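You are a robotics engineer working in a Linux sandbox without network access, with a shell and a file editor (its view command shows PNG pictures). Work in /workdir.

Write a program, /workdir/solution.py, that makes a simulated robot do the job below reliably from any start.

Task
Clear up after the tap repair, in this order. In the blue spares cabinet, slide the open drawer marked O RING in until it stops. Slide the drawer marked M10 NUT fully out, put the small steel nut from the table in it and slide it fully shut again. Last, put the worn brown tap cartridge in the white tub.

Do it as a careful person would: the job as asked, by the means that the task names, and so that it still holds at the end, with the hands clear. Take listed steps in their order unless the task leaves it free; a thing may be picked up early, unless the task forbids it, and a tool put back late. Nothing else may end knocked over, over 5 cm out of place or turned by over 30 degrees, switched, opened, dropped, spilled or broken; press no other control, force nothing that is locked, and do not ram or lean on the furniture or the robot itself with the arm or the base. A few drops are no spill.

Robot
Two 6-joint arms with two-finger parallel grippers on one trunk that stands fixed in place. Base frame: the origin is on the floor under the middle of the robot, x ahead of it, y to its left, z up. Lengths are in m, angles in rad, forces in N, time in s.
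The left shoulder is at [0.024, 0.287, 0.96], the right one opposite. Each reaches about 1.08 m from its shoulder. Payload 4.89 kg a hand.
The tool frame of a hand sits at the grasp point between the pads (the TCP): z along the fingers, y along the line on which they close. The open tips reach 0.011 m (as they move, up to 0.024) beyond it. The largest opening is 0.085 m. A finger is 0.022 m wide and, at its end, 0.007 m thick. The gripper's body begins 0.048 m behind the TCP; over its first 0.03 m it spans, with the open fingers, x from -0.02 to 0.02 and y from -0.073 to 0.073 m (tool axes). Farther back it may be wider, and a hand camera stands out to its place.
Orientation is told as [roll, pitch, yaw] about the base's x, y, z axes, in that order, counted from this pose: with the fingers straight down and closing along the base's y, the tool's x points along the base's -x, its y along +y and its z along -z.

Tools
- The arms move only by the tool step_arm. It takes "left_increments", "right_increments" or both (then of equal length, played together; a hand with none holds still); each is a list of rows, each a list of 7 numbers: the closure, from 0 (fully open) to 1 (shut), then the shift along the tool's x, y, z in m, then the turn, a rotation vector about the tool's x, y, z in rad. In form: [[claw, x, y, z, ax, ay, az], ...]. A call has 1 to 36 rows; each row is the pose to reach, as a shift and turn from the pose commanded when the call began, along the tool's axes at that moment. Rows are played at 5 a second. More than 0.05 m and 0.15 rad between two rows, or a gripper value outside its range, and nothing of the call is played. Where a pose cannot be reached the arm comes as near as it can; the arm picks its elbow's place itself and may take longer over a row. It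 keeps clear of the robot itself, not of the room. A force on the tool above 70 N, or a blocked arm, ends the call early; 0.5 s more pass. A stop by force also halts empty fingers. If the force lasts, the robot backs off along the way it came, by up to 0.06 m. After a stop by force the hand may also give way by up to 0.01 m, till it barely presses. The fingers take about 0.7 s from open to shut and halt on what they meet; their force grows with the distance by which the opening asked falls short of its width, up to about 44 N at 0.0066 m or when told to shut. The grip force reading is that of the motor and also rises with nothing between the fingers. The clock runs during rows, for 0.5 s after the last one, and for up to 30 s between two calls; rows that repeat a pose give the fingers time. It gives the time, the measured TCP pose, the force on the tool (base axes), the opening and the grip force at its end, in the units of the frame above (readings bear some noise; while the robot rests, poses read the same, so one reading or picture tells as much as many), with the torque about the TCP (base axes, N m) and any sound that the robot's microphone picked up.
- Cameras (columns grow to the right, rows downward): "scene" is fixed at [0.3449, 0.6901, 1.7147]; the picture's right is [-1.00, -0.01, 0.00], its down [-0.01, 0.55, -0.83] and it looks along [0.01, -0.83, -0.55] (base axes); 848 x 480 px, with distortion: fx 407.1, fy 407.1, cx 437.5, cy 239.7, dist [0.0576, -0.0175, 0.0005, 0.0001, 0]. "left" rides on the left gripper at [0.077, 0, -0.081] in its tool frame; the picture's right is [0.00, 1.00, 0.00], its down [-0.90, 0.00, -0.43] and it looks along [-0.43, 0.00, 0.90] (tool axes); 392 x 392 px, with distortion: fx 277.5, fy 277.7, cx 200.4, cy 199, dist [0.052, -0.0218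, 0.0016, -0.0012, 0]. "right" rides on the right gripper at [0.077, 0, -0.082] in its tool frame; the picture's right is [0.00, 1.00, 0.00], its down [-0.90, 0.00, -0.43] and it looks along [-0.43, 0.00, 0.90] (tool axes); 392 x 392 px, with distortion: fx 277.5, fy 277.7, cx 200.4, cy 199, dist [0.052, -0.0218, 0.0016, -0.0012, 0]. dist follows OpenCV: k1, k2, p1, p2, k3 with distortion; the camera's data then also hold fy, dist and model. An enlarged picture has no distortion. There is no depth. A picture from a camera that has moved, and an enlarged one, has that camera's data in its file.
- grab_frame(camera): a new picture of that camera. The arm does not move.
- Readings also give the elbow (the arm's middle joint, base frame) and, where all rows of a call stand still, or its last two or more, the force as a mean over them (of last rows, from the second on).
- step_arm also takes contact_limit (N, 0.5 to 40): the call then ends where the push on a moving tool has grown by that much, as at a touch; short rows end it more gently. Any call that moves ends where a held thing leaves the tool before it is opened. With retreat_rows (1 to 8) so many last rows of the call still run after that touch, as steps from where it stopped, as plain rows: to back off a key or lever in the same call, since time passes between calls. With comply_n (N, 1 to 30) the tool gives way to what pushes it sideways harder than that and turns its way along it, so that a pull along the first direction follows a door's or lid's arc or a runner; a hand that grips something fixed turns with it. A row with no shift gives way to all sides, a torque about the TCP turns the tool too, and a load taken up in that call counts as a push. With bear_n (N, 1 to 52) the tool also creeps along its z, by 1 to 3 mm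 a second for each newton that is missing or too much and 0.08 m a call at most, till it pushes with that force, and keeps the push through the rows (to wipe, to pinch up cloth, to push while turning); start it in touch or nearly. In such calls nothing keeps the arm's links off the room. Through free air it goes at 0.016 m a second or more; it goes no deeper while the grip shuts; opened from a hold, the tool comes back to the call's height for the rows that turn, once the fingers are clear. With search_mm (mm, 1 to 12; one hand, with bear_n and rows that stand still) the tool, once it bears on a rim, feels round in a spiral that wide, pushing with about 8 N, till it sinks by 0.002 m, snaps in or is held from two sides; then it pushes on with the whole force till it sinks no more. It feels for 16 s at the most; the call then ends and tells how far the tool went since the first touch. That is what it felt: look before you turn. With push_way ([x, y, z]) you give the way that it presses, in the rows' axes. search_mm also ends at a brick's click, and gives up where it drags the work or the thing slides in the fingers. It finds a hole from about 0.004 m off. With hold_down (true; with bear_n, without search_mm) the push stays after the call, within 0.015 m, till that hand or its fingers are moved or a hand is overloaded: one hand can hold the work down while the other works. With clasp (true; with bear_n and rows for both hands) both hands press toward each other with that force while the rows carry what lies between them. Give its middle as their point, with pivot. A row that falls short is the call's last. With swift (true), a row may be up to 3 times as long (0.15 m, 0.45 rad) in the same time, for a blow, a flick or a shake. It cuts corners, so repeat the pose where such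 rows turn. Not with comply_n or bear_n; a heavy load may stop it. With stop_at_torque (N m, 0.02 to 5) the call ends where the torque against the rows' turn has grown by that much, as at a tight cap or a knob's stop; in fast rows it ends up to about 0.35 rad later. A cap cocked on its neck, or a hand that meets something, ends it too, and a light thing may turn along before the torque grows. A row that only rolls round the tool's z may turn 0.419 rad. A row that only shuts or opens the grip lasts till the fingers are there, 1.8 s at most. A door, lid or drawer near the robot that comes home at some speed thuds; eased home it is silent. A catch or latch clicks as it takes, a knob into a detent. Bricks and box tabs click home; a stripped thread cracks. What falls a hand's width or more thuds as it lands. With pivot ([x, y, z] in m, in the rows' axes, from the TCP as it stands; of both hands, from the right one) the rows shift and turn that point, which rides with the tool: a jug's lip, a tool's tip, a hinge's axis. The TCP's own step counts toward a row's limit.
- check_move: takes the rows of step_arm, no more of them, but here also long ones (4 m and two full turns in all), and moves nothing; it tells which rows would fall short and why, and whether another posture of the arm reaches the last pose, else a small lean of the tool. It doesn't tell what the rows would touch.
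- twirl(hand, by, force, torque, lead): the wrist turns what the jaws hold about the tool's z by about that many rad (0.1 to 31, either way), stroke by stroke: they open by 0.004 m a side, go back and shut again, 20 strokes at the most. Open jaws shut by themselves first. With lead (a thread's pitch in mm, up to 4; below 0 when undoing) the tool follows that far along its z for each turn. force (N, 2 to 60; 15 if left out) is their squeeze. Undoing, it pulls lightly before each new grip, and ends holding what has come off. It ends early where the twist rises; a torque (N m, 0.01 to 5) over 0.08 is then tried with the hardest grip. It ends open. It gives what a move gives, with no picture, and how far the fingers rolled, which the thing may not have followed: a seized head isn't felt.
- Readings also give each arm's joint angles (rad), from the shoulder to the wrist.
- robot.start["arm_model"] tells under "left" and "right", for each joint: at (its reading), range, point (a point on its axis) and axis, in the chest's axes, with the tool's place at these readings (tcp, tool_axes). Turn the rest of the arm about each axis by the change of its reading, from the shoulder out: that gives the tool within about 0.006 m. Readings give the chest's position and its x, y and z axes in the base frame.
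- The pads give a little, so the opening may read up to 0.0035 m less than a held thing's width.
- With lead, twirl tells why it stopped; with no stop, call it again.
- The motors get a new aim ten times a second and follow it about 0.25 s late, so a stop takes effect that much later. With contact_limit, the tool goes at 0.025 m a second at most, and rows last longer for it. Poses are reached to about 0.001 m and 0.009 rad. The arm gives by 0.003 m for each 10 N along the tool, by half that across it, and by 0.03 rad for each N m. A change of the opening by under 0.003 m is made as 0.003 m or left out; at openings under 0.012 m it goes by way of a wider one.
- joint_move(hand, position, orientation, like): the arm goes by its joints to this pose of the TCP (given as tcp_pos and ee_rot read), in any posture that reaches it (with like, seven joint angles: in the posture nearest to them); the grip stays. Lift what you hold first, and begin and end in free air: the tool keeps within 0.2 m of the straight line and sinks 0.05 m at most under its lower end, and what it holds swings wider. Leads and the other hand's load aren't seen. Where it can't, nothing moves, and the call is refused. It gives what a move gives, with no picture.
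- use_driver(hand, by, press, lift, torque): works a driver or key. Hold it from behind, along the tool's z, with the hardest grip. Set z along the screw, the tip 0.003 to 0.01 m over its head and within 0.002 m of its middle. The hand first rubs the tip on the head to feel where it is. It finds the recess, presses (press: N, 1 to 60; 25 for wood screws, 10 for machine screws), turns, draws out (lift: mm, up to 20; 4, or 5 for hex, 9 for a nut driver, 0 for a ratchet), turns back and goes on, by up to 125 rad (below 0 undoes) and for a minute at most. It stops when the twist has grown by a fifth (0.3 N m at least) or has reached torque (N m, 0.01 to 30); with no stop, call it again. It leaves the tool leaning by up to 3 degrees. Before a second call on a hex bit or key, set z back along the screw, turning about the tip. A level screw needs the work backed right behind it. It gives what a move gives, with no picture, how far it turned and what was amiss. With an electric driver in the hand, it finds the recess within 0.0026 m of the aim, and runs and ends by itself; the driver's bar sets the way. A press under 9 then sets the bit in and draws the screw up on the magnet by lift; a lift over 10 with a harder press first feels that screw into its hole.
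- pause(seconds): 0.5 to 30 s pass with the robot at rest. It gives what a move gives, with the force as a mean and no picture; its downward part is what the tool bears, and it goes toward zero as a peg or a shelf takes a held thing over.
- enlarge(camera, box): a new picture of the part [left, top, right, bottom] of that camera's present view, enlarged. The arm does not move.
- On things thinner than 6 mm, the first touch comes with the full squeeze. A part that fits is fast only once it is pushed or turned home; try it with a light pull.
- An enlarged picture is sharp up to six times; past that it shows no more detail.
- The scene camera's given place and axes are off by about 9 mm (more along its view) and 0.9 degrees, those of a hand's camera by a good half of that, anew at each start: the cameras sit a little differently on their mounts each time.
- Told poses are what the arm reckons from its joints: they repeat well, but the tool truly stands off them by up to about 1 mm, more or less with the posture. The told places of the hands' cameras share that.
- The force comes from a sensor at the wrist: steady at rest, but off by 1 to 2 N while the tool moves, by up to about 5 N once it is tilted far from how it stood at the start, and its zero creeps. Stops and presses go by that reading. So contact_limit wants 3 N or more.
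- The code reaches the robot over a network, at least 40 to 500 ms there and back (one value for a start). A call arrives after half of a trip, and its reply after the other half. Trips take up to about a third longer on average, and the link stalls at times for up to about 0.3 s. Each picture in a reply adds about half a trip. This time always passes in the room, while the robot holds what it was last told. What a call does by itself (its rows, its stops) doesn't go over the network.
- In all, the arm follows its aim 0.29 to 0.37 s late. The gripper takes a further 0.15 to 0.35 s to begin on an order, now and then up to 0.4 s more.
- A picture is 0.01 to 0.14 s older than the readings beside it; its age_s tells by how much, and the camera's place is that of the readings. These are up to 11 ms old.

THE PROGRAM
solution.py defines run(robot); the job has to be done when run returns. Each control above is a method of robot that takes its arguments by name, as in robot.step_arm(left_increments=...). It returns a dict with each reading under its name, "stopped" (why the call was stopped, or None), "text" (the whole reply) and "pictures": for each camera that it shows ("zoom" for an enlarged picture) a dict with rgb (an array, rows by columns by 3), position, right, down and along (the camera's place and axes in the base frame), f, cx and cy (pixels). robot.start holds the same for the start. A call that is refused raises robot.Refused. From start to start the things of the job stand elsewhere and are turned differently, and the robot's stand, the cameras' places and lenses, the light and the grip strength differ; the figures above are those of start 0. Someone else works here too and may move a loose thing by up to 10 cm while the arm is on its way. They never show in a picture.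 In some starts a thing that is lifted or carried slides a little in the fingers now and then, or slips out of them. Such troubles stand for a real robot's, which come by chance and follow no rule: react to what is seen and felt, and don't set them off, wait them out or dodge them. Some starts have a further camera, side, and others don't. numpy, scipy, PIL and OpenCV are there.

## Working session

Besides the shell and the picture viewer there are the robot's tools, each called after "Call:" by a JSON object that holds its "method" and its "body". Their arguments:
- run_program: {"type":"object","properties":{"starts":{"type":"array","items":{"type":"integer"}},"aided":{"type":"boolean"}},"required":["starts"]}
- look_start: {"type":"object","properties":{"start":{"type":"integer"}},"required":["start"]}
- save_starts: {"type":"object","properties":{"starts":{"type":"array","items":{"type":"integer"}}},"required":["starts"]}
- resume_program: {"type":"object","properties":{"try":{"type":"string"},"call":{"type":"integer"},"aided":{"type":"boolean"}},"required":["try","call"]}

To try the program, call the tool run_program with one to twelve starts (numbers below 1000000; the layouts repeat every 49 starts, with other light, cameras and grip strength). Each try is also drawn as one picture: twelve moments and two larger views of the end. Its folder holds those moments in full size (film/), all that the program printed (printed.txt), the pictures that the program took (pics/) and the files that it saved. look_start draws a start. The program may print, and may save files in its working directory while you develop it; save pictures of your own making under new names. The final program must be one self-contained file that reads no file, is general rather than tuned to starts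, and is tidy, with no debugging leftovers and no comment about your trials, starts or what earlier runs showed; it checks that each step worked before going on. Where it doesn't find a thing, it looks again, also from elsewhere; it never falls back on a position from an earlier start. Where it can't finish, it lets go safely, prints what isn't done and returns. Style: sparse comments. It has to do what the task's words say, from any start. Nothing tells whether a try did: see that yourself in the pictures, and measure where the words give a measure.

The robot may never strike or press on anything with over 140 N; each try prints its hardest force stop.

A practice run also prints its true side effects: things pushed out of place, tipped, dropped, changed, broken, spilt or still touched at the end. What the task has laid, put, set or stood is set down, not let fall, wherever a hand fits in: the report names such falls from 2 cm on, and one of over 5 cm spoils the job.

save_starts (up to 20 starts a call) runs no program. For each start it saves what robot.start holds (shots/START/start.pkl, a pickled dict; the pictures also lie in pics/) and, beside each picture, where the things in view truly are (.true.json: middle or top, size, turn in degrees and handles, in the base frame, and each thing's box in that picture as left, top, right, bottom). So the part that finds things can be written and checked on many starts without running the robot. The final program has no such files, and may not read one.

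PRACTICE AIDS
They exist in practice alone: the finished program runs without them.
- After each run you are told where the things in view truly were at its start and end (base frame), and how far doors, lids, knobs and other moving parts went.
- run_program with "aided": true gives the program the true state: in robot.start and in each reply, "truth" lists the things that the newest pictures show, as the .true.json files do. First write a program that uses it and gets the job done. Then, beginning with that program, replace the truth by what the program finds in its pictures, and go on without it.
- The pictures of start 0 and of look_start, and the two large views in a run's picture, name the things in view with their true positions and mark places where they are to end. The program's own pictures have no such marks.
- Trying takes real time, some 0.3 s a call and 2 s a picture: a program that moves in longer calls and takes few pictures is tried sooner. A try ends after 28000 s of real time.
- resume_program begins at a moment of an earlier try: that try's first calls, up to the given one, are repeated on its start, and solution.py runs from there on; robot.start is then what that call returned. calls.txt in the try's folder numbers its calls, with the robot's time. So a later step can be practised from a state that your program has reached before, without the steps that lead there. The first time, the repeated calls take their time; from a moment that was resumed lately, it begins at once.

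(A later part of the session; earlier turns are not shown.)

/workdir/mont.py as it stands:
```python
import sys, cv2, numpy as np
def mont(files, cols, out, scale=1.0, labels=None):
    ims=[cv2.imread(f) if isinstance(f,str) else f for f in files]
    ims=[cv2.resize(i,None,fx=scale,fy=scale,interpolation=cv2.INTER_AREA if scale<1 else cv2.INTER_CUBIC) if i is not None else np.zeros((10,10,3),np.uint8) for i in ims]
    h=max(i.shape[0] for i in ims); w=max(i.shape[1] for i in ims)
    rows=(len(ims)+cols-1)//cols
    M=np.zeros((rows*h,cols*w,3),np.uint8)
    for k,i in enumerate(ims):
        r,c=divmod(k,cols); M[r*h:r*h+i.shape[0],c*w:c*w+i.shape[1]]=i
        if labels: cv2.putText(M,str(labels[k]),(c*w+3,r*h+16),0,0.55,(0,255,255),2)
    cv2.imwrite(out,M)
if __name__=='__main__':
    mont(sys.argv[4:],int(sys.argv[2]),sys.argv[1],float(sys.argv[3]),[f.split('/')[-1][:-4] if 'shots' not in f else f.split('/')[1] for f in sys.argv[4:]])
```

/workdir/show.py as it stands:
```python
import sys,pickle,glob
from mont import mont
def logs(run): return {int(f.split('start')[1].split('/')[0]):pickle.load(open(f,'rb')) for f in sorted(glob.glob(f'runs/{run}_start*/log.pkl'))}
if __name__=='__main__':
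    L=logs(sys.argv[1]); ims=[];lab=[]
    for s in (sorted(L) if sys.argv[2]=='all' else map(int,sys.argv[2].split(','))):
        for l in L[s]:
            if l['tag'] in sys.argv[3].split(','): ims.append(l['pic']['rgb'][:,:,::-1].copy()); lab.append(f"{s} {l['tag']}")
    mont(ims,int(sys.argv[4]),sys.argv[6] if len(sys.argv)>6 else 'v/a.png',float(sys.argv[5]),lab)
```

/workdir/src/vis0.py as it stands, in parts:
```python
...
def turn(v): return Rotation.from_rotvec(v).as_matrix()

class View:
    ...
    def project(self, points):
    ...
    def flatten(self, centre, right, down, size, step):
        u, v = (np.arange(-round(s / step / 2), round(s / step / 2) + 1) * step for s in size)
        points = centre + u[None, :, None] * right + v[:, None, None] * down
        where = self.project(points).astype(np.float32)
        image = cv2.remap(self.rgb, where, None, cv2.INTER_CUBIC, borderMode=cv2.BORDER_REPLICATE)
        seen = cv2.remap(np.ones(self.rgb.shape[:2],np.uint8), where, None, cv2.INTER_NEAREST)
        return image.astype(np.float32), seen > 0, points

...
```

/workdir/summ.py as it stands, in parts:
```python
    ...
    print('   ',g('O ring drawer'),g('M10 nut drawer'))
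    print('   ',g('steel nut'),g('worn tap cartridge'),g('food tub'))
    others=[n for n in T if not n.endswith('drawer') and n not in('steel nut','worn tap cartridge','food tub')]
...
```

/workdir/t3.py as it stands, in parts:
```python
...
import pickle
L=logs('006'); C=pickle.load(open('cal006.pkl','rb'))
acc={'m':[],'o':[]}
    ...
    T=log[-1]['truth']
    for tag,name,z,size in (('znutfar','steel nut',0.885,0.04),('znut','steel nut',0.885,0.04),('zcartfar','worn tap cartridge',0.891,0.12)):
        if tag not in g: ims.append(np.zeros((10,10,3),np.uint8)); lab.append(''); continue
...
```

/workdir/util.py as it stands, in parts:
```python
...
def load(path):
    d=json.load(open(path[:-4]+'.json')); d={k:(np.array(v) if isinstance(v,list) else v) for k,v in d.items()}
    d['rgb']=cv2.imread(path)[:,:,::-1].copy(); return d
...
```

View /workdir/v/a.png

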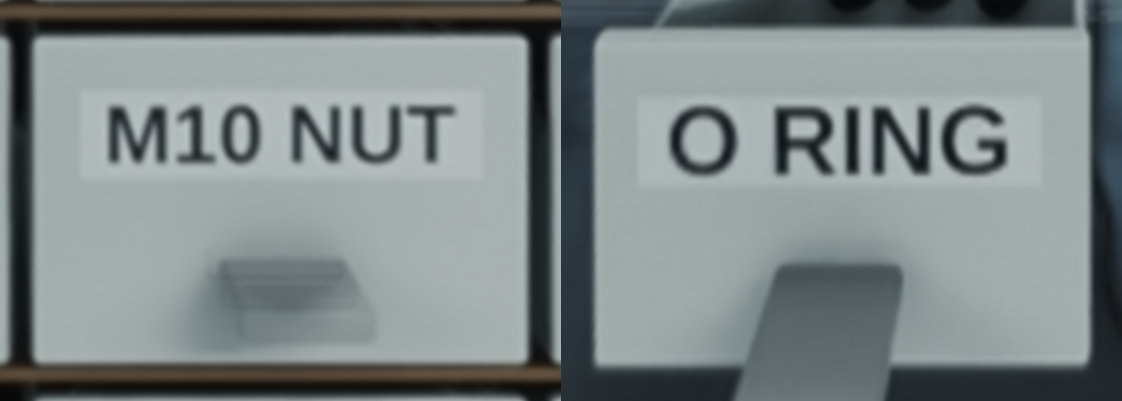

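View /workdir/v/b.png

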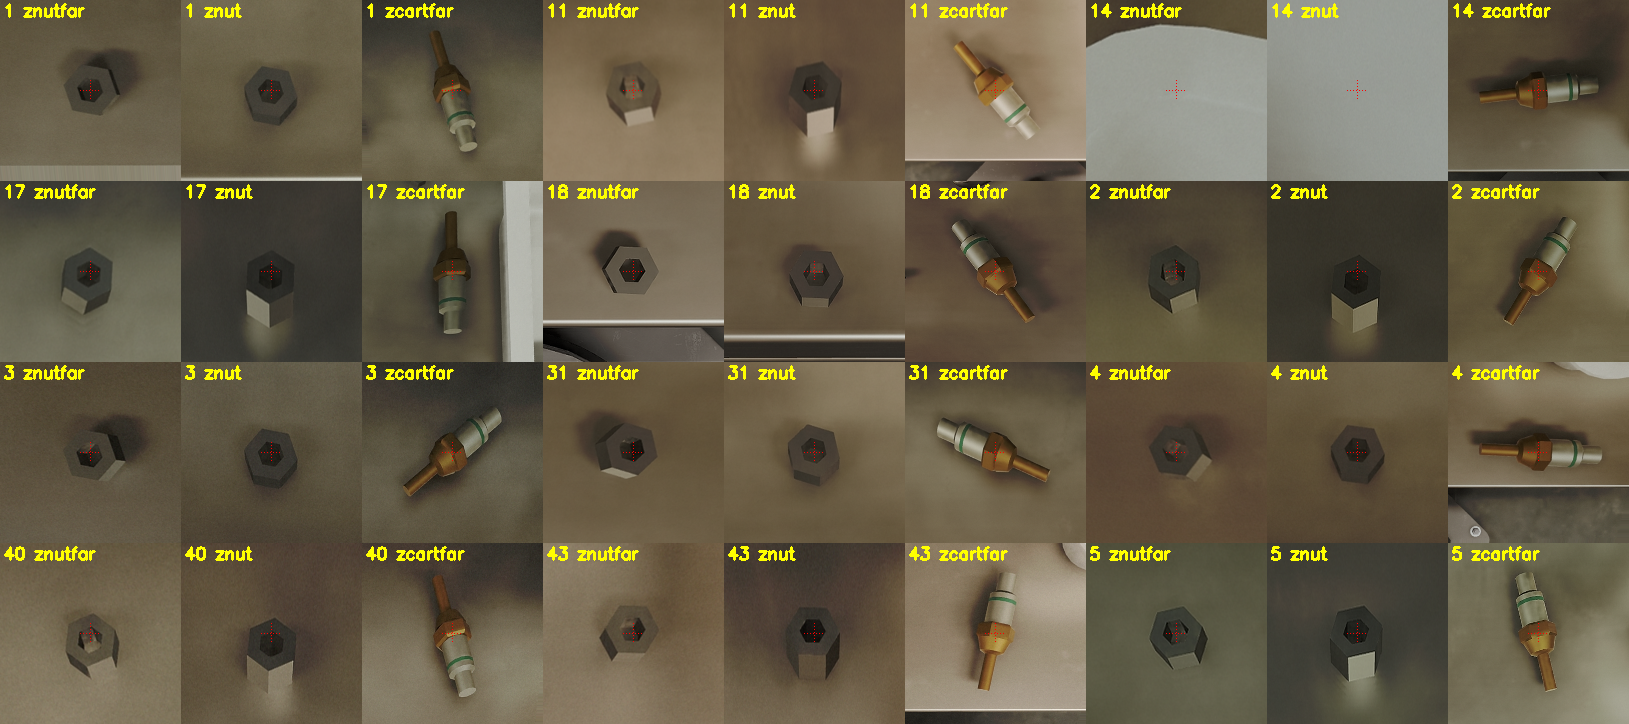

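```bash
cd /workdir; cat > src/vis1.py <<'E'
from vis0 import *
TABLE=0.88
def ring(points): 
    points=np.array(points,float); return list(zip(points, np.roll(points, -1, 0)))
def hexagon(r): return ring([(r*np.cos(a), r*np.sin(a)) for a in np.arange(6)*np.pi/3])
def rounded(w,h,r):
    arc=np.linspace(0,np.pi/2,4)
    return ring([(sx*(w/2-r)+r*np.cos(a+k*np.pi/2), sy*(h/2-r)+r*np.sin(a+k*np.pi/2)) for k,(sx,sy) in enumerate(((1,1),(-1,1),(-1,-1),(1,-1))) for a in arc])
def lathe(profile): return ring(profile+[(x,-y) for x,y in profile[::-1]])
NUT=hexagon(0.006)+hexagon(0.0029)
CART=lathe([(-0.039,0.0035),(-0.013,0.0035),(-0.013,0.0065),(-0.004,0.0105),(0.004,0.0105),(0.004,0.009),(0.028,0.009),(0.028,0.0056),(0.039,0.0056)])
TUB=rounded(0.156,0.142,0.025)

def edges(image, seen, blur):
    smooth = cv2.GaussianBlur(np.sqrt(np.maximum(image,1)), (0, 0), blur)
    gx, gy = (cv2.Sobel(smooth, cv2.CV_32F, *d) for d in ((1, 0), (0, 1)))
    power = (gx * gx + gy * gy).sum(2)
    noise = np.median(power[seen]) if seen.any() else 1.0
    way = np.dstack([(gx * gx - gy * gy).sum(2), 2 * (gx * gy).sum(2)]) / (power + 4 * noise + 1e-6)[..., None]
    return way * seen[..., None], power / (noise+1e-6) * seen

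def match(way, step, outline, angles):
    half = int(np.linalg.norm(outline, axis=2).max() / step) + 2
    best = np.full(way.shape[:2], -1, np.float32); which = np.zeros_like(best)
    for angle in angles:
        R = turn(Z * angle)[:2, :2]
        kernel = np.zeros((2 * half + 1, 2 * half + 1, 2), np.float32); total = 0
        for a, b in np.array(outline) @ R.T / step:
            n = max(1, round(2*np.linalg.norm(b - a)))
            u, v = np.round(a + (b - a) * ((np.arange(n) + 0.5) / n)[:, None] + half).astype(int).T
            double = 2 * np.arctan2(*(b - a)[::-1])
            np.add.at(kernel, (v, u), (-np.cos(double), -np.sin(double))); total += n
        score = sum(cv2.filter2D(way[..., k], -1, kernel[..., k] / total, borderType=cv2.BORDER_CONSTANT) for k in (0, 1))
        which[score > best] = angle; best = np.maximum(best, score)
    return best, which
def peaks(score, n, radius):
    score=score.copy(); out=[]
    for _ in range(n):
        _,top,_,at=cv2.minMaxLoc(score); out.append((top,at)); cv2.circle(score,at,int(radius),-1,-1)
    return out
def disc(r0,r1,step):
    h=int(r1/step)+1; r=np.hypot(*np.mgrid[-h:h+1,-h:h+1])*step; k=((r>=r0)&(r<=r1)).astype(np.float32); return k/k.sum()
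E
cat > t4.py <<'E'
import sys; sys.path.insert(0,'src')
from vis1 import *
from show import logs
from mont import mont
import pickle,time
np.set_printoptions(precision=1,suppress=True,linewidth=150)
L=logs('006'); C=pickle.load(open('cal006.pkl','rb'))
ims=[]
def fm(v,pts):
    m=np.ones((392,392),np.uint8)
    cv2.fillPoly(m,[np.array([(0,290),(70,235),(125,235),(125,320),(90,392),(0,392)]),np.array([(392,290),(325,235),(270,235),(270,320),(305,392),(392,392)])],0)
    return cv2.remap(m,v.project(pts).astype(np.float32),None,cv2.INTER_NEAREST)>0
for s,log in L.items():
    x=C[s]; g={l['tag']:View(l['pic'],l['pose'],x[4:]) for l in log if l['tag']!='side'}; TT={l['tag']:l['truth'] for l in log}
    line=f'{s:2d}'
    for tag in ('znutfar','znut'):
        c=np.array(TT[tag]['steel nut']['centre']); c[2]=0.885; st=0.0002
        im,seen,pts=g[tag].flatten(c,X,Y,(0.05,0.05),st); way,p=edges(im,seen,2.0); sc,an=match(way,st,NUT,np.radians(np.arange(0,60,6)))
        (a,at),(b,_)=peaks(sc,2,0.01/st); line+=f' {tag} {a:.2f}/{b:.2f} {(pts[at[::-1]]-c)[:2]*1000} {(np.degrees(an[at[::-1]])-TT[tag]["steel nut"]["yaw"]+30)%60-30:.0f}'
    for tag in ('zcartfar','zcart'):
        c=np.array(TT[tag]['worn tap cartridge']['centre']); st=0.0006
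        im,seen,pts=g[tag].flatten(c,X,Y,(0.13,0.13),st); way,p=edges(im,seen,1.3); sc,an=match(way,st,CART,np.radians(np.arange(0,360,3)))
        (a,at),(b,_)=peaks(sc,2,0.03/st); line+=f' {tag} {a:.2f}/{b:.2f} {(pts[at[::-1]]-c)[:2]*1000} {(np.degrees(an[at[::-1]])-TT[tag]["worn tap cartridge"]["yaw"]+90)%360-90:.0f}'
    print(line)
    for tag in ('tab0','tab1','tab2'):
        v=g[tag]; T=TT[tag]; line='     '+tag
        ctr=np.array([x[0]-0.15,v.eye[1],0.885]); st=0.001
        c=np.array(T['steel nut']['centre'])
        im,seen,pts=v.flatten(ctr,X,Y,(0.40,0.6),st); seen&=fm(v,pts); way,p=edges(im,seen,1.2)
        e=np.sqrt(p); inner=cv2.filter2D(e,-1,disc(0,0.007,st)); outer=cv2.filter2D(e+4*~seen,-1,disc(0.011,0.017,st))
        sc=(inner/(outer+0.5)).astype(np.float32)
        pk=peaks(sc,4,0.015/st); line+=' nut '+' '.join(f"{a:.1f}{'*' if np.linalg.norm((pts[at[::-1]]-c)[:2])<0.008 else ''}" for a,at in pk)
        ctr[2]=0.891; st=0.0015; c=np.array(T['worn tap cartridge']['centre'])
        im,seen,pts=v.flatten(ctr,X,Y,(0.40,0.6),st); seen&=fm(v,pts); way,p=edges(im,seen,1.0); t0=time.time(); sc,an=match(way,st,CART,np.radians(np.arange(0,360,6)))
        pk=peaks(sc,3,0.04/st); line+=' | cart '+' '.join(f"{a:.2f}{'*' if np.linalg.norm((pts[at[::-1]]-c)[:2])<0.008 else ''}" for a,at in pk)
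        ctr[2]=0.945; st=0.002; c=np.array(T['food tub']['centre'])
        im,seen,pts=v.flatten(ctr,X,Y,(0.45,0.6),st); seen&=fm(v,pts); way,p=edges(im,seen,1.0); sc,an=match(way,st,TUB,np.radians(np.arange(0,180,3)))
        (a,at),(b,_)=peaks(sc,2,0.05/st); line+=f' | tub {a:.2f}/{b:.2f}'
        if tag=='tab2': line+=f' {(pts[at[::-1]]-c)[:2]*1000} {(np.degrees(an[at[::-1]])-T["food tub"]["yaw"]+90)%180-90:.0f}  t={time.time()-t0:.1f}'
        print(line)
        if tag=='tab2':
            ims.append(v.flatten(np.r_[c[:2],0.945],turn(Z*np.radians(T['food tub']['yaw']))[:,0],turn(Z*np.radians(T['food tub']['yaw']))[:,1],(0.2,0.2),0.0008)[0].astype(np.uint8)[:,:,::-1].copy())
            for a,b in TUB: cv2.line(ims[-1],tuple((a/0.0008+125).round().astype(int).tolist()),tuple((b/0.0008+125).round().astype(int).tolist()),(0,0,255))
mont(ims,6,'v/a.png')
E
python3 t4.py
```

```text
 1 znutfar 0.83/0.33 [0.  0.2] 29 znut 0.83/0.18 [-0.4  0.4] 29 zcartfar 0.55/0.26 [1.8 0.6] 1 zcart 0.51/0.27 [3.6 1.2] 1
     tab0 nut 4.9* 3.6 3.0 3.0 | cart 0.59 0.54 0.51 | tub 0.32/0.31
     tab1 nut 4.2 4.2* 4.2 3.5 | cart 0.57 0.53 0.44* | tub 0.37/0.33
     tab2 nut 3.7 3.6 3.5 3.3 | cart 0.62 0.56 0.53 | tub 0.61/0.37 [-3.3 15.7] -90  t=1.1
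11 znutfar 0.63/0.14 [0.8 0.2] 29 znut 0.82/0.42 [0.8 0. ] 29 zcartfar 0.54/0.39 [1.2 0.6] -1 zcart 0.57/0.48 [1.8 0.6] -1
     tab0 nut 4.1* 3.4 3.2 3.2 | cart 0.62 0.58 0.57 | tub 0.33/0.30
     tab1 nut 4.4 3.5* 3.5 3.5 | cart 0.54 0.52* 0.52 | tub 0.38/0.38
     tab2 nut 4.4* 4.1 3.6 3.6 | cart 0.60 0.59 0.55* | tub 0.56/0.39 [-16.4  -4.6] -89  t=1.0
14 znutfar 0.33/0.23 [18.8  7.2] -15 znut 0.15/0.14 [-23.2  13. ] -21 zcartfar 0.58/0.32 [-2.4 -0.6] -4 zcart 0.57/0.35 [-1.8  0.6] -1
     tab0 nut 3.4 3.2 3.1 3.0 | cart 0.61 0.60 0.60* | tub 0.32/0.30
     tab1 nut 4.3 4.2 3.9 3.8 | cart 0.59* 0.54 0.49 | tub 0.54/0.37
     tab2 nut 4.6 4.2 4.0 3.4 | cart 0.61 0.58 0.57* | tub 0.66/0.38 [  7.8 -11.8] -1  t=1.1
17 znutfar 0.83/0.16 [-0.6  0.6] 27 znut 0.88/0.39 [-1.  0.] -27 zcartfar 0.57/0.53 [0.6 0.6] -1 zcart 0.53/0.44 [ 3.6 -0.6] 2
     tab0 nut 4.2* 3.3 3.3 3.1 | cart 0.62 0.61 0.53 | tub 0.33/0.29
     tab1 nut 4.7 4.4 4.1 3.8* | cart 0.56 0.55 0.52 | tub 0.42/0.40
     tab2 nut 4.4 4.3 3.2 3.2 | cart 0.60 0.58 0.58 | tub 0.62/0.45 [ 5.9 10.4] -2  t=1.1
18 znutfar 0.85/0.31 [0.2 0.2] -27 znut 0.69/0.23 [-0.6 -0.6] 27 zcartfar 0.48/0.33 [-1.2 -1.8] -4 zcart 0.57/0.35 [ 0.  -0.6] -1
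     tab0 nut 4.5 3.8 3.5 3.2 | cart 0.63* 0.61 0.60 | tub 0.35/0.35
     tab1 nut 4.7* 4.4 4.3 4.2 | cart 0.59 0.57 0.55 | tub 0.43/0.41
     tab2 nut 4.5 4.5 3.6 3.3 | cart 0.59 0.58 0.57 | tub 0.64/0.44 [-18.9   1. ] -90  t=1.1
 2 znutfar 0.67/0.24 [-0.2  0.8] -29 znut 0.88/0.45 [-2.   0.2] -29 zcartfar 0.50/0.31 [-1.2 -3. ] -4 zcart 0.51/0.32 [-0.6 -1.2] 2
     tab0 nut 3.3 3.3 3.0 2.9 | cart 0.60 0.58 0.52 | tub 0.30/0.27
     tab1 nut 4.9* 4.2 3.9 3.9 | cart 0.56 0.52* 0.50 | tub 0.30/0.29
     tab2 nut 4.2 4.2 4.1 3.9* | cart 0.54* 0.49 0.49 | tub 0.57/0.42 [-19.1   0.1] -90  t=1.1
 3 znutfar 0.74/0.46 [-0.6  0.2] 29 znut 0.86/0.16 [-0.4  0. ] 29 zcartfar 0.55/0.28 [ 0.  -0.6] -1 zcart 0.54/0.28 [-2.4 -1.8] -1
     tab0 nut 3.1* 2.9 2.9 2.8 | cart 0.57 0.56 0.49* | tub 0.32/0.30
     tab1 nut 4.3 4.2* 3.9 3.7 | cart 0.57* 0.57 0.51 | tub 0.44/0.31
     tab2 nut 4.7 4.3 4.2 4.1 | cart 0.60 0.55 0.47 | tub 0.65/0.38 [10.5 -1.4] -1  t=1.2
31 znutfar 0.85/0.20 [0.8 0.2] 29 znut 0.76/0.17 [0.4 0.4] 29 zcartfar 0.57/0.34 [0.  1.8] 0 zcart 0.57/0.37 [-1.2  1.8] 3
     tab0 nut 3.7 3.3 3.2 3.1 | cart 0.61 0.59 0.58* | tub 0.32/0.29
     tab1 nut 4.8* 4.6 3.9 3.7 | cart 0.60* 0.56 0.56 | tub 0.29/0.29
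     tab2 nut 3.7 3.6 3.6 3.5 | cart 0.56 0.54* 0.54 | tub 0.57/0.43 [ 6.9 15.9] -90  t=1.2
 4 znutfar 0.74/0.34 [0.2 0.4] -28 znut 0.75/0.16 [0.4 0. ] -28 zcartfar 0.50/0.42 [9.6 5.4] 3 zcart 0.51/0.45 [-34.8   0.6] 186
     tab0 nut 3.6 3.4* 3.0 3.0 | cart 0.62 0.60 0.57 | tub 0.32/0.31
     tab1 nut 3.5 3.5 3.5 3.5* | cart 0.58 0.57 0.56 | tub 0.35/0.33
     tab2 nut 3.8 3.7 3.2 3.2 | cart 0.60 0.59* 0.55 | tub 0.55/0.41 [-16.2  -2.4] -90  t=1.1
40 znutfar 0.70/0.13 [-1.4  0.2] -29 znut 0.87/0.40 [-2.2  0. ] -29 zcartfar 0.58/0.31 [0.6 0. ] 0 zcart 0.52/0.30 [1.2 0.6] 0
     tab0 nut 4.4* 3.1 3.0 3.0 | cart 0.60 0.58 0.53 | tub 0.33/0.29
     tab1 nut 4.3* 3.8 3.4 3.3 | cart 0.55 0.48 0.47* | tub 0.36/0.35
     tab2 nut 6.4* 4.9 4.6 3.0 | cart 0.60 0.59 0.55 | tub 0.59/0.45 [-17.2   1. ] -89  t=1.2
43 znutfar 0.75/0.18 [1.  0.2] -28 znut 0.75/0.12 [0.6 0.4] -28 zcartfar 0.53/0.33 [1.2 0. ] -0 zcart 0.51/0.38 [ 0.  -1.8] -3
     tab0 nut 3.0 2.9 2.9 2.8 | cart 0.59 0.59 0.56 | tub 0.33/0.28
     tab1 nut 5.4* 3.2 3.2 3.1 | cart 0.61 0.52* 0.49 | tub 0.34/0.29
     tab2 nut 4.7 4.6 3.0 3.0 | cart 0.63 0.62* 0.59 | tub 0.58/0.43 [ 6.8 16.8] -90  t=1.2
 5 znutfar 0.78/0.16 [0.4 0.2] 29 znut 0.78/0.41 [0.4 0.2] 29 zcartfar 0.56/0.28 [1.2 0. ] 2 zcart 0.49/0.32 [ 1.8 -1.2] -4
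     tab0 nut 6.0* 3.8 2.9 2.8 | cart 0.61 0.59 0.58 | tub 0.36/0.34
     tab1 nut 6.8* 4.8 4.2 4.1 | cart 0.62 0.58 0.57 | tub 0.47/0.31
     tab2 nut 10.5* 5.4 4.3 4.3 | cart 0.58 0.57 0.54 | tub 0.76/0.35 [14.9  3.4] -1  t=1.2
```

View /workdir/v/a.png

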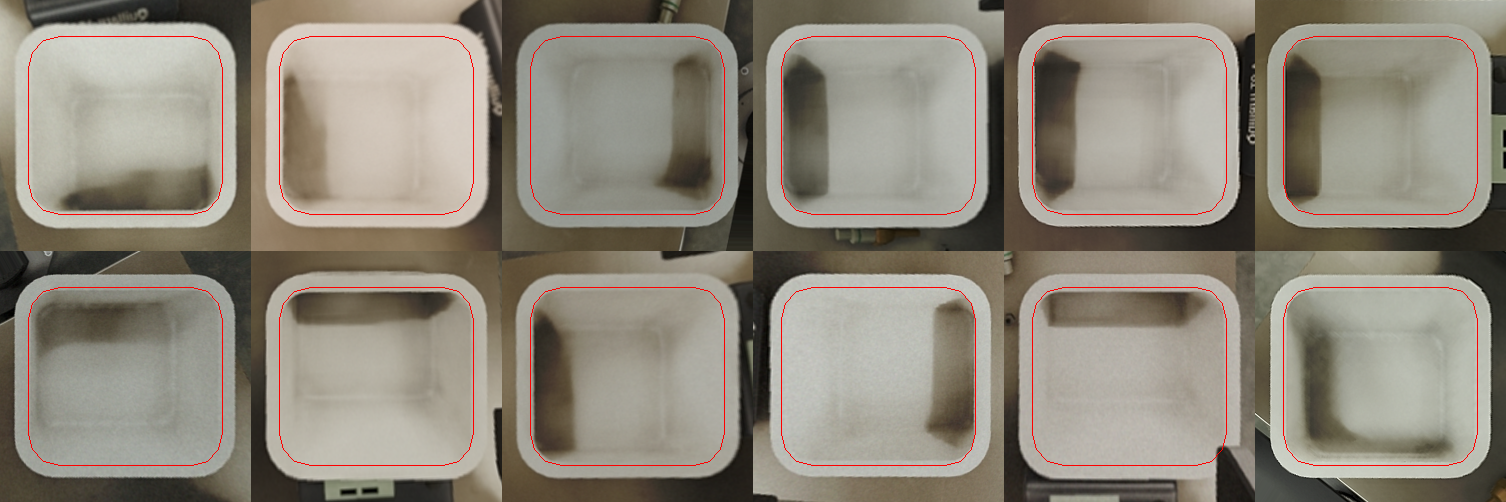

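```bash
cd /workdir; cat > t5.py <<'E'
import sys; sys.path.insert(0,'src')
from vis1 import *
from show import logs
from mont import mont
import pickle,time
L=logs('006'); C=pickle.load(open('cal006.pkl','rb'))
def fm(v,pts):
    m=np.ones((392,392),np.uint8)
    cv2.fillPoly(m,[np.array([(0,290),(70,225),(135,225),(135,320),(110,392),(0,392)]),np.array([(392,290),(325,225),(260,225),(260,320),(285,392),(392,392)])],0)
    return cv2.remap(m,v.project(pts).astype(np.float32),None,cv2.INTER_NEAREST)>0
ims=[];im2=[]
for s,log in L.items():
    x=C[s]; g={l['tag']:View(l['pic'],l['pose'],x[4:]) for l in log if l['tag']!='side'}; TT={l['tag']:l['truth'] for l in log}
    if s in(4,14,18,31,2,43):
        t=TT['zcart']['worn tap cartridge']; R=turn(Z*np.radians(t['yaw']))
        im=g['zcartfar'].flatten(np.array(t['centre']),R[:,0],R[:,1],(0.1,0.04),0.0002)[0].clip(0,255).astype(np.uint8)[:,:,::-1].copy()
        for a,b in CART: cv2.line(im,tuple((a/0.0002+[250,100]).round().astype(int).tolist()),tuple((b/0.0002+[250,100]).round().astype(int).tolist()),(255,0,255))
        ims.append(im)
    if s in (3,4,17,40):
        v=g['tab1']; ctr=np.array([x[0]-0.15,v.eye[1],0.885]); st=0.001
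        im,seen,pts=v.flatten(ctr,X,Y,(0.40,0.5),st); seen&=fm(v,pts); way,p=edges(im,seen,1.0)
        sm=cv2.GaussianBlur(im,(0,0),1.2).clip(0,255); red=np.log((sm[...,0]+8)/(sm[...,2]+8))
        sc,an=match(way,st,rounded(0.0115,0.0115,0.0057),[0])
        im2+= [(im*seen[...,None]).clip(0,255).astype(np.uint8)[:,:,::-1].copy(),cv2.cvtColor((red*150*seen).clip(0,255).astype(np.uint8),8),cv2.cvtColor((sc*300).clip(0,255).astype(np.uint8),8)]
mont(ims,3,'v/a.png'); mont(im2,6,'v/b.png',0.7)
E
python3 t5.py
```

```text
(no output)
```

View /workdir/v/a.png

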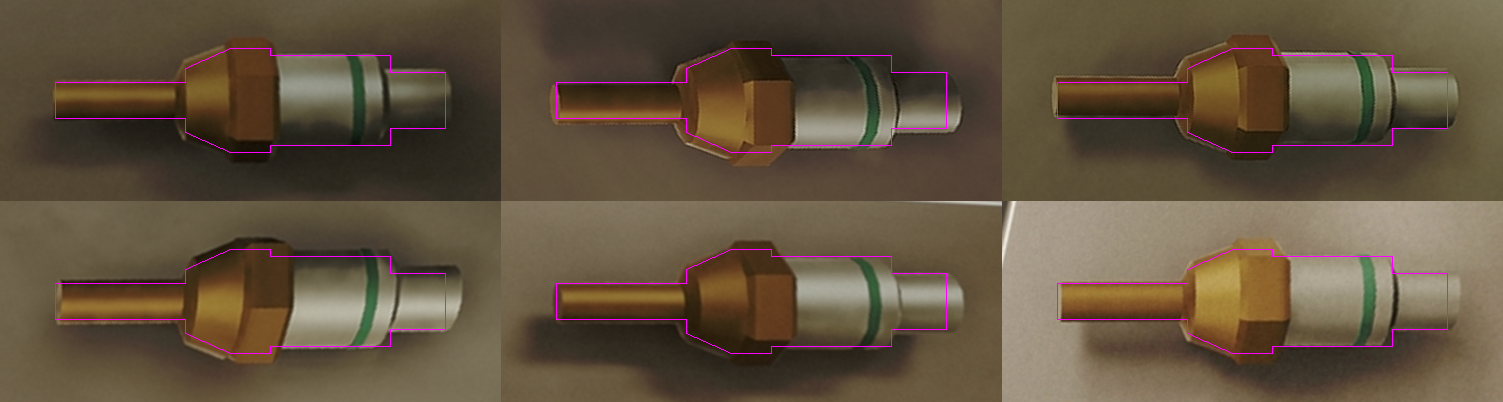

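View /workdir/v/b.png

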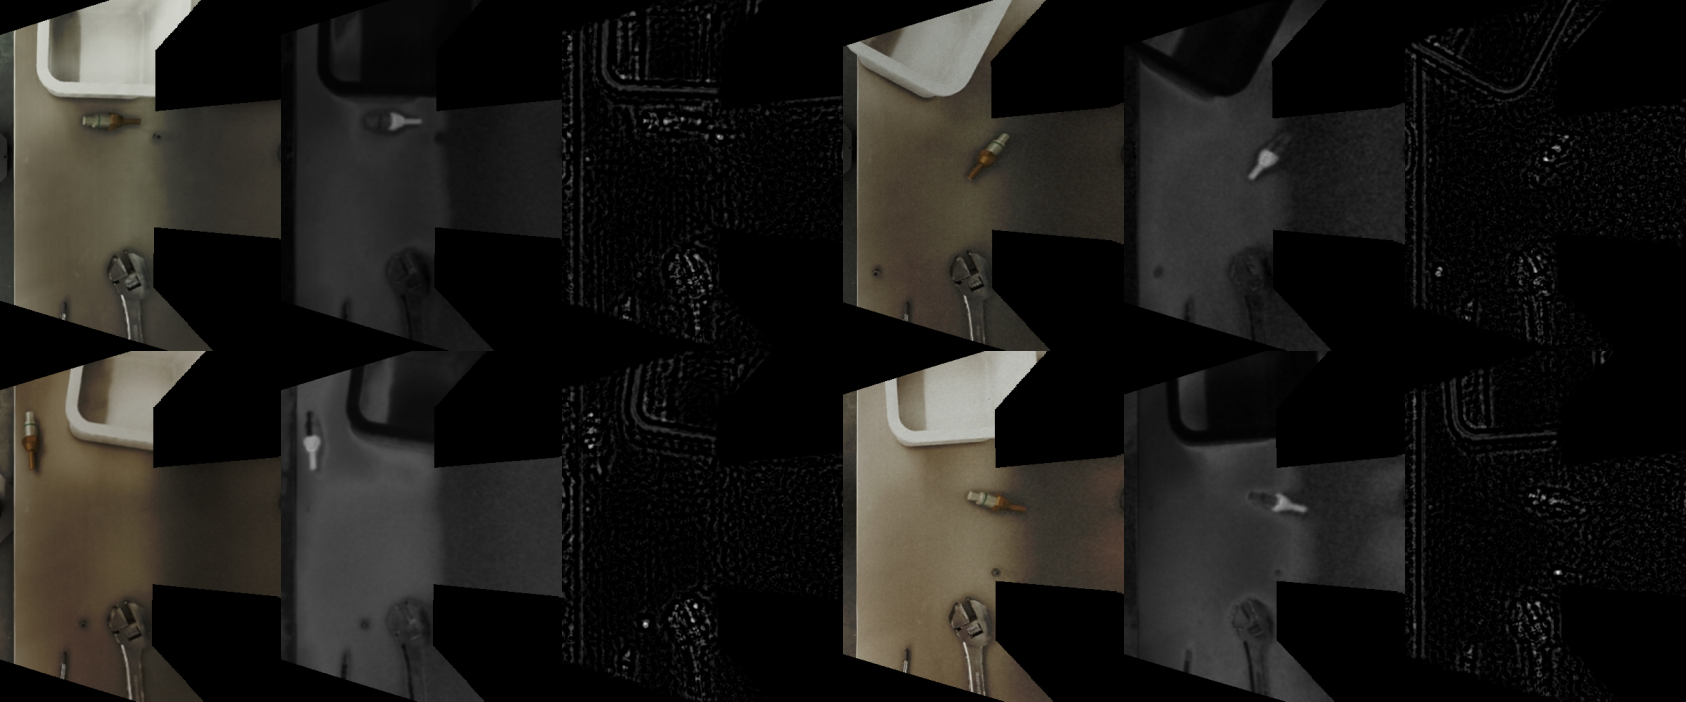

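```bash
cd /workdir; cat > t6.py <<'E'
import sys; sys.path.insert(0,'src')
from vis1 import *
from show import logs
import pickle,time
np.set_printoptions(precision=1,suppress=True,linewidth=150)
L=logs('006'); C=pickle.load(open('cal006.pkl','rb'))
def fm(v,pts):
    m=np.ones((392,392),np.uint8)
    cv2.fillPoly(m,[np.array([(0,290),(70,225),(135,225),(135,320),(110,392),(0,392)]),np.array([(392,290),(325,225),(260,225),(260,320),(285,392),(392,392)])],0)
    return cv2.remap(m,v.project(pts).astype(np.float32),None,cv2.INTER_NEAREST)>0
def redness(im):
    sm=cv2.GaussianBlur(im,(0,0),1.0).clip(0,255)+8; return np.log(sm[...,0]/sm[...,2])
BR=[(-0.04,0.004),(-0.014,0.004),(-0.014,0.007),(-0.004,0.012),(0.005,0.012)]; BO=[(0.005,0.0095),(0.028,0.0095),(0.028,0.006),(0.04,0.006)]
def cart(im,seen,st,angles):
    red=redness(im); k=int(0.04/st)|1
    base=(cv2.medianBlur((red*80+80).clip(0,255).astype(np.uint8),k)-80.)/80
    red=(np.clip(red-base,-0.3,0.9)*seen).astype(np.float32)
    h=int(0.05/st); best=np.full(red.shape,-1,np.float32); wh=np.zeros_like(best)
    for a in angles:
        R=turn(Z*a)[:2,:2]; T=np.zeros((2*h+1,2*h+1),np.float32); M=T.copy()
        P=lambda prof: [np.round((np.array(prof+[(x,-y) for x,y in prof[::-1]])@R.T/st+h)*16).astype(np.int32)]
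        cv2.fillPoly(T,P(BO),-0.25,shift=4); cv2.fillPoly(T,P(BR),1,shift=4); cv2.fillPoly(M,P([(-0.047,0.018),(0.044,0.018)]),1,shift=4)
        T=cv2.GaussianBlur(T,(0,0),1.0); T=(T-T[M>0].mean())*M; T/=np.linalg.norm(T); n=M.sum()
        f=lambda i,k: cv2.filter2D(i,-1,k,borderType=cv2.BORDER_CONSTANT)
        sc=f(red,T)/np.sqrt(np.maximum(f(red*red,M)-f(red,M)**2/n,0)+n*0.12**2)
        wh[sc>best]=a; best=np.maximum(best,sc)
    return best,wh
def spots(im,seen,st):
    sm=np.log(im.clip(0,255)+8); out=[]
    def hess(ch,s):
        g=cv2.GaussianBlur(ch,(0,0),s); xx,yy,xy=(cv2.Sobel(g,cv2.CV_32F,*d) for d in((2,0),(0,2),(1,1)))
        m=(xx+yy)/2; r=np.hypot((xx-yy)/2,xy); return m-r, np.abs(m)+r
    for ch,s in ((sm.mean(2),2.5),(sm[...,0]-sm[...,2],3.5),(sm.mean(2)+sm[...,0]-sm[...,2],3.0)):
        lo,hi=hess(ch,s); nz=np.median(hi[seen])
        o=cv2.filter2D(hi*seen,-1,disc(0.012,0.02,st))/np.maximum(cv2.filter2D(seen.astype(np.float32),-1,disc(0.012,0.02,st)),0.2)
        out.append((lo/(o+2*nz)*(cv2.erode(seen.astype(np.uint8),np.ones((9,9),np.uint8),borderValue=0))).astype(np.float32))
    return out
for s,log in L.items():
    x=C[s]; g={l['tag']:View(l['pic'],l['pose'],x[4:]) for l in log if l['tag']!='side'}; TT={l['tag']:l['truth'] for l in log}
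    line=f'{s:2d}'
    for tag in ('zcartfar','zcart'):
        c=np.array(TT[tag]['worn tap cartridge']['centre']); st=0.0006
        im,seen,pts=g[tag].flatten(c,X,Y,(0.13,0.13),st); sc,an=cart(im,seen,st,np.radians(np.arange(0,360,3)))
        (a,at),(b,_)=peaks(sc,2,0.03/st); line+=f' {tag} {a:.2f}/{b:.2f} {(pts[at[::-1]]-c)[:2]*1000} {(np.degrees(an[at[::-1]])-TT[tag]["worn tap cartridge"]["yaw"]+90)%360-90:.0f}'
    print(line)
    for tag in ('tab0','tab1','tab2'):
        v=g[tag]; T=TT[tag]; line='     '+tag
        ctr=np.array([x[0]-0.15,v.eye[1],0.885]); st=0.001
        c=np.array(T['steel nut']['centre'])
        im,seen,pts=v.flatten(ctr,X,Y,(0.36,0.6),st); seen&=fm(v,pts)
        i=np.unravel_index(np.linalg.norm(pts-c,axis=2).argmin(),seen.shape)
        if seen[i]:
          for sc in spots(im,seen,st):
            pk=peaks(sc,3,0.015/st); line+=' | '+' '.join(f"{a:.1f}{'*' if np.linalg.norm((pts[at[::-1]]-c)[:2])<0.008 else ''}" for a,at in pk)
        ctr[2]=0.891; st=0.002; c=np.array(T['worn tap cartridge']['centre'])
        im,seen,pts=v.flatten(ctr,X,Y,(0.40,0.6),st); seen&=fm(v,pts); sc,an=cart(im,seen,st,np.radians(np.arange(0,360,10)))
        pk=peaks(sc,2,0.04/st); line+=' | cart '+' '.join(f"{a:.2f}{'*' if np.linalg.norm((pts[at[::-1]]-c)[:2])<0.008 else ''}" for a,at in pk)
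        print(line)
E
python3 t6.py
```

```text
 1 zcartfar 0.72/0.42 [1.2 0.6] 1 zcart 0.71/0.45 [1.8 0. ] 1
     tab0 | 6.4* 2.0 2.0 | 1.7* 1.4 1.4 | 4.7* 2.4 1.6 | cart 0.63 0.55*
     tab1 | 6.9* 3.4 1.9 | 1.8* 0.9 0.9 | 5.0* 2.6 1.9 | cart 0.69* 0.46
     tab2 | cart 0.71* 0.45
11 zcartfar 0.83/0.50 [0.6 0.6] -1 zcart 0.84/0.51 [1.2 1.2] -1
     tab0 | cart 0.82* 0.61
     tab1 | 5.9* 2.4 2.4 | 1.3 1.0 1.0* | 5.9* 2.8 2.1 | cart 0.77* 0.48
     tab2 | 4.6* 2.0 2.0 | 1.7* 1.4 0.7 | 3.9* 1.8 1.6 | cart 0.71* 0.45
14 zcartfar 0.79/0.45 [-0.6 -0.6] -1 zcart 0.82/0.45 [-0.6  0. ] -1
     tab0 | cart 0.80* 0.61
     tab1 | 3.3 2.1 1.8 | 1.4 0.9 0.9 | 2.3 1.7 1.7 | cart 0.76* 0.36
     tab2 | 2.0 1.7 1.7 | 1.5 0.9 0.9 | 1.9 1.7 1.6 | cart 0.69* 0.40
17 zcartfar 0.72/0.45 [0.  0.6] -1 zcart 0.68/0.43 [1.8 0.6] -1
     tab0 | 6.0* 2.2 2.1 | 1.4* 1.2 1.2 | 4.4* 2.7 2.0 | cart 0.71* 0.62
     tab1 | 5.5* 3.2 2.6 | 1.3* 1.1 0.7 | 3.7* 2.7 1.8 | cart 0.65* 0.37
     tab2 | cart 0.54* 0.38
18 zcartfar 0.82/0.43 [1.2 1.8] -1 zcart 0.83/0.44 [-0.6  1.2] 2
     tab0 | cart 0.80* 0.61
     tab1 | 7.2* 4.2 2.3 | 0.9 0.9 0.9 | 5.4* 4.1 2.1 | cart 0.77* 0.38
     tab2 | 5.2* 2.5 2.5 | 1.6* 0.7 0.7 | 3.8* 2.1 1.9 | cart 0.32 0.29
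 2 zcartfar 0.79/0.44 [ 0.6 -1.2] 2 zcart 0.80/0.42 [ 0.  -1.8] -1
     tab0 | cart 0.71* 0.65
     tab1 | 11.2* 2.8 2.6 | 1.3* 1.2 1.1 | 5.8* 2.8 2.0 | cart 0.73* 0.45
     tab2 | 9.1* 3.0 2.7 | 1.4 1.3 1.0 | 5.4* 2.6 2.5 | cart 0.77* 0.38
 3 zcartfar 0.81/0.47 [ 0.  -1.2] -1 zcart 0.73/0.47 [-0.6 -2.4] -1
     tab0 | 5.5* 2.0 1.9 | 1.2 1.2* 0.9 | 3.9* 1.7 1.6 | cart 0.75* 0.63
     tab1 | 4.6* 3.2 2.1 | 1.0* 0.7 0.7 | 3.2 3.2* 2.1 | cart 0.77* 0.40
     tab2 | cart 0.78* 0.41
31 zcartfar 0.84/0.48 [0.6 1.8] 0 zcart 0.78/0.52 [-0.6  2.4] 3
     tab0 | cart 0.79* 0.62
     tab1 | 8.7* 3.2 2.2 | 2.0* 1.2 1.1 | 5.7* 2.3 2.0 | cart 0.79* 0.44
     tab2 | 5.3* 2.4 2.2 | 1.3* 1.2 1.0 | 3.5* 2.1 1.9 | cart 0.77* 0.39
 4 zcartfar 0.81/0.47 [ 0.  -2.4] -0 zcart 0.80/0.42 [ 0.  -0.6] -0
     tab0 | 4.2* 2.2 2.1 | 2.6* 1.6 1.5 | 4.0* 1.8 1.6 | cart 0.64 0.35
     tab1 | 5.0* 2.5 2.0 | 1.6 1.5* 1.3 | 3.7* 1.9 1.8 | cart 0.75* 0.46
     tab2 | cart 0.71* 0.39
40 zcartfar 0.73/0.44 [-0.6  0. ] 0 zcart 0.72/0.43 [-0.6  0. ] 0
     tab0 | cart 0.61 0.58*
     tab1 | 4.0 3.7* 2.2 | 2.3* 1.6 0.9 | 5.1* 3.2 2.0 | cart 0.69* 0.43
     tab2 | 7.0* 2.7 2.4 | 1.2* 1.1 0.9 | 4.4* 2.3 1.9 | cart 0.40 0.36
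43 zcartfar 0.83/0.54 [1.8 0. ] -0 zcart 0.80/0.48 [ 2.4 -0.6] -0
     tab0 | cart 0.61 0.39
     tab1 | 5.6* 2.7 2.2 | 1.3* 1.1 1.0 | 5.4* 2.6 2.2 | cart 0.79* 0.46
     tab2 | 3.1* 2.6 2.1 | 1.5 0.9 0.8 | 3.6* 2.1 1.8 | cart 0.81* 0.43
 5 zcartfar 0.84/0.50 [1.2 1.2] 2 zcart 0.80/0.47 [2.4 1.8] 2
     tab0 | 8.1* 2.7 2.4 | 1.8* 1.3 1.1 | 5.6* 2.2 1.8 | cart 0.82* 0.61
     tab1 | 9.1* 2.8 2.1 | 1.6* 0.9 0.9 | 5.1* 2.6 1.7 | cart 0.76* 0.46
     tab2 | 12.0* 2.6 2.6 | 1.1 0.8 0.7 | 6.8* 2.2 2.1 | cart 0.75* 0.38
```

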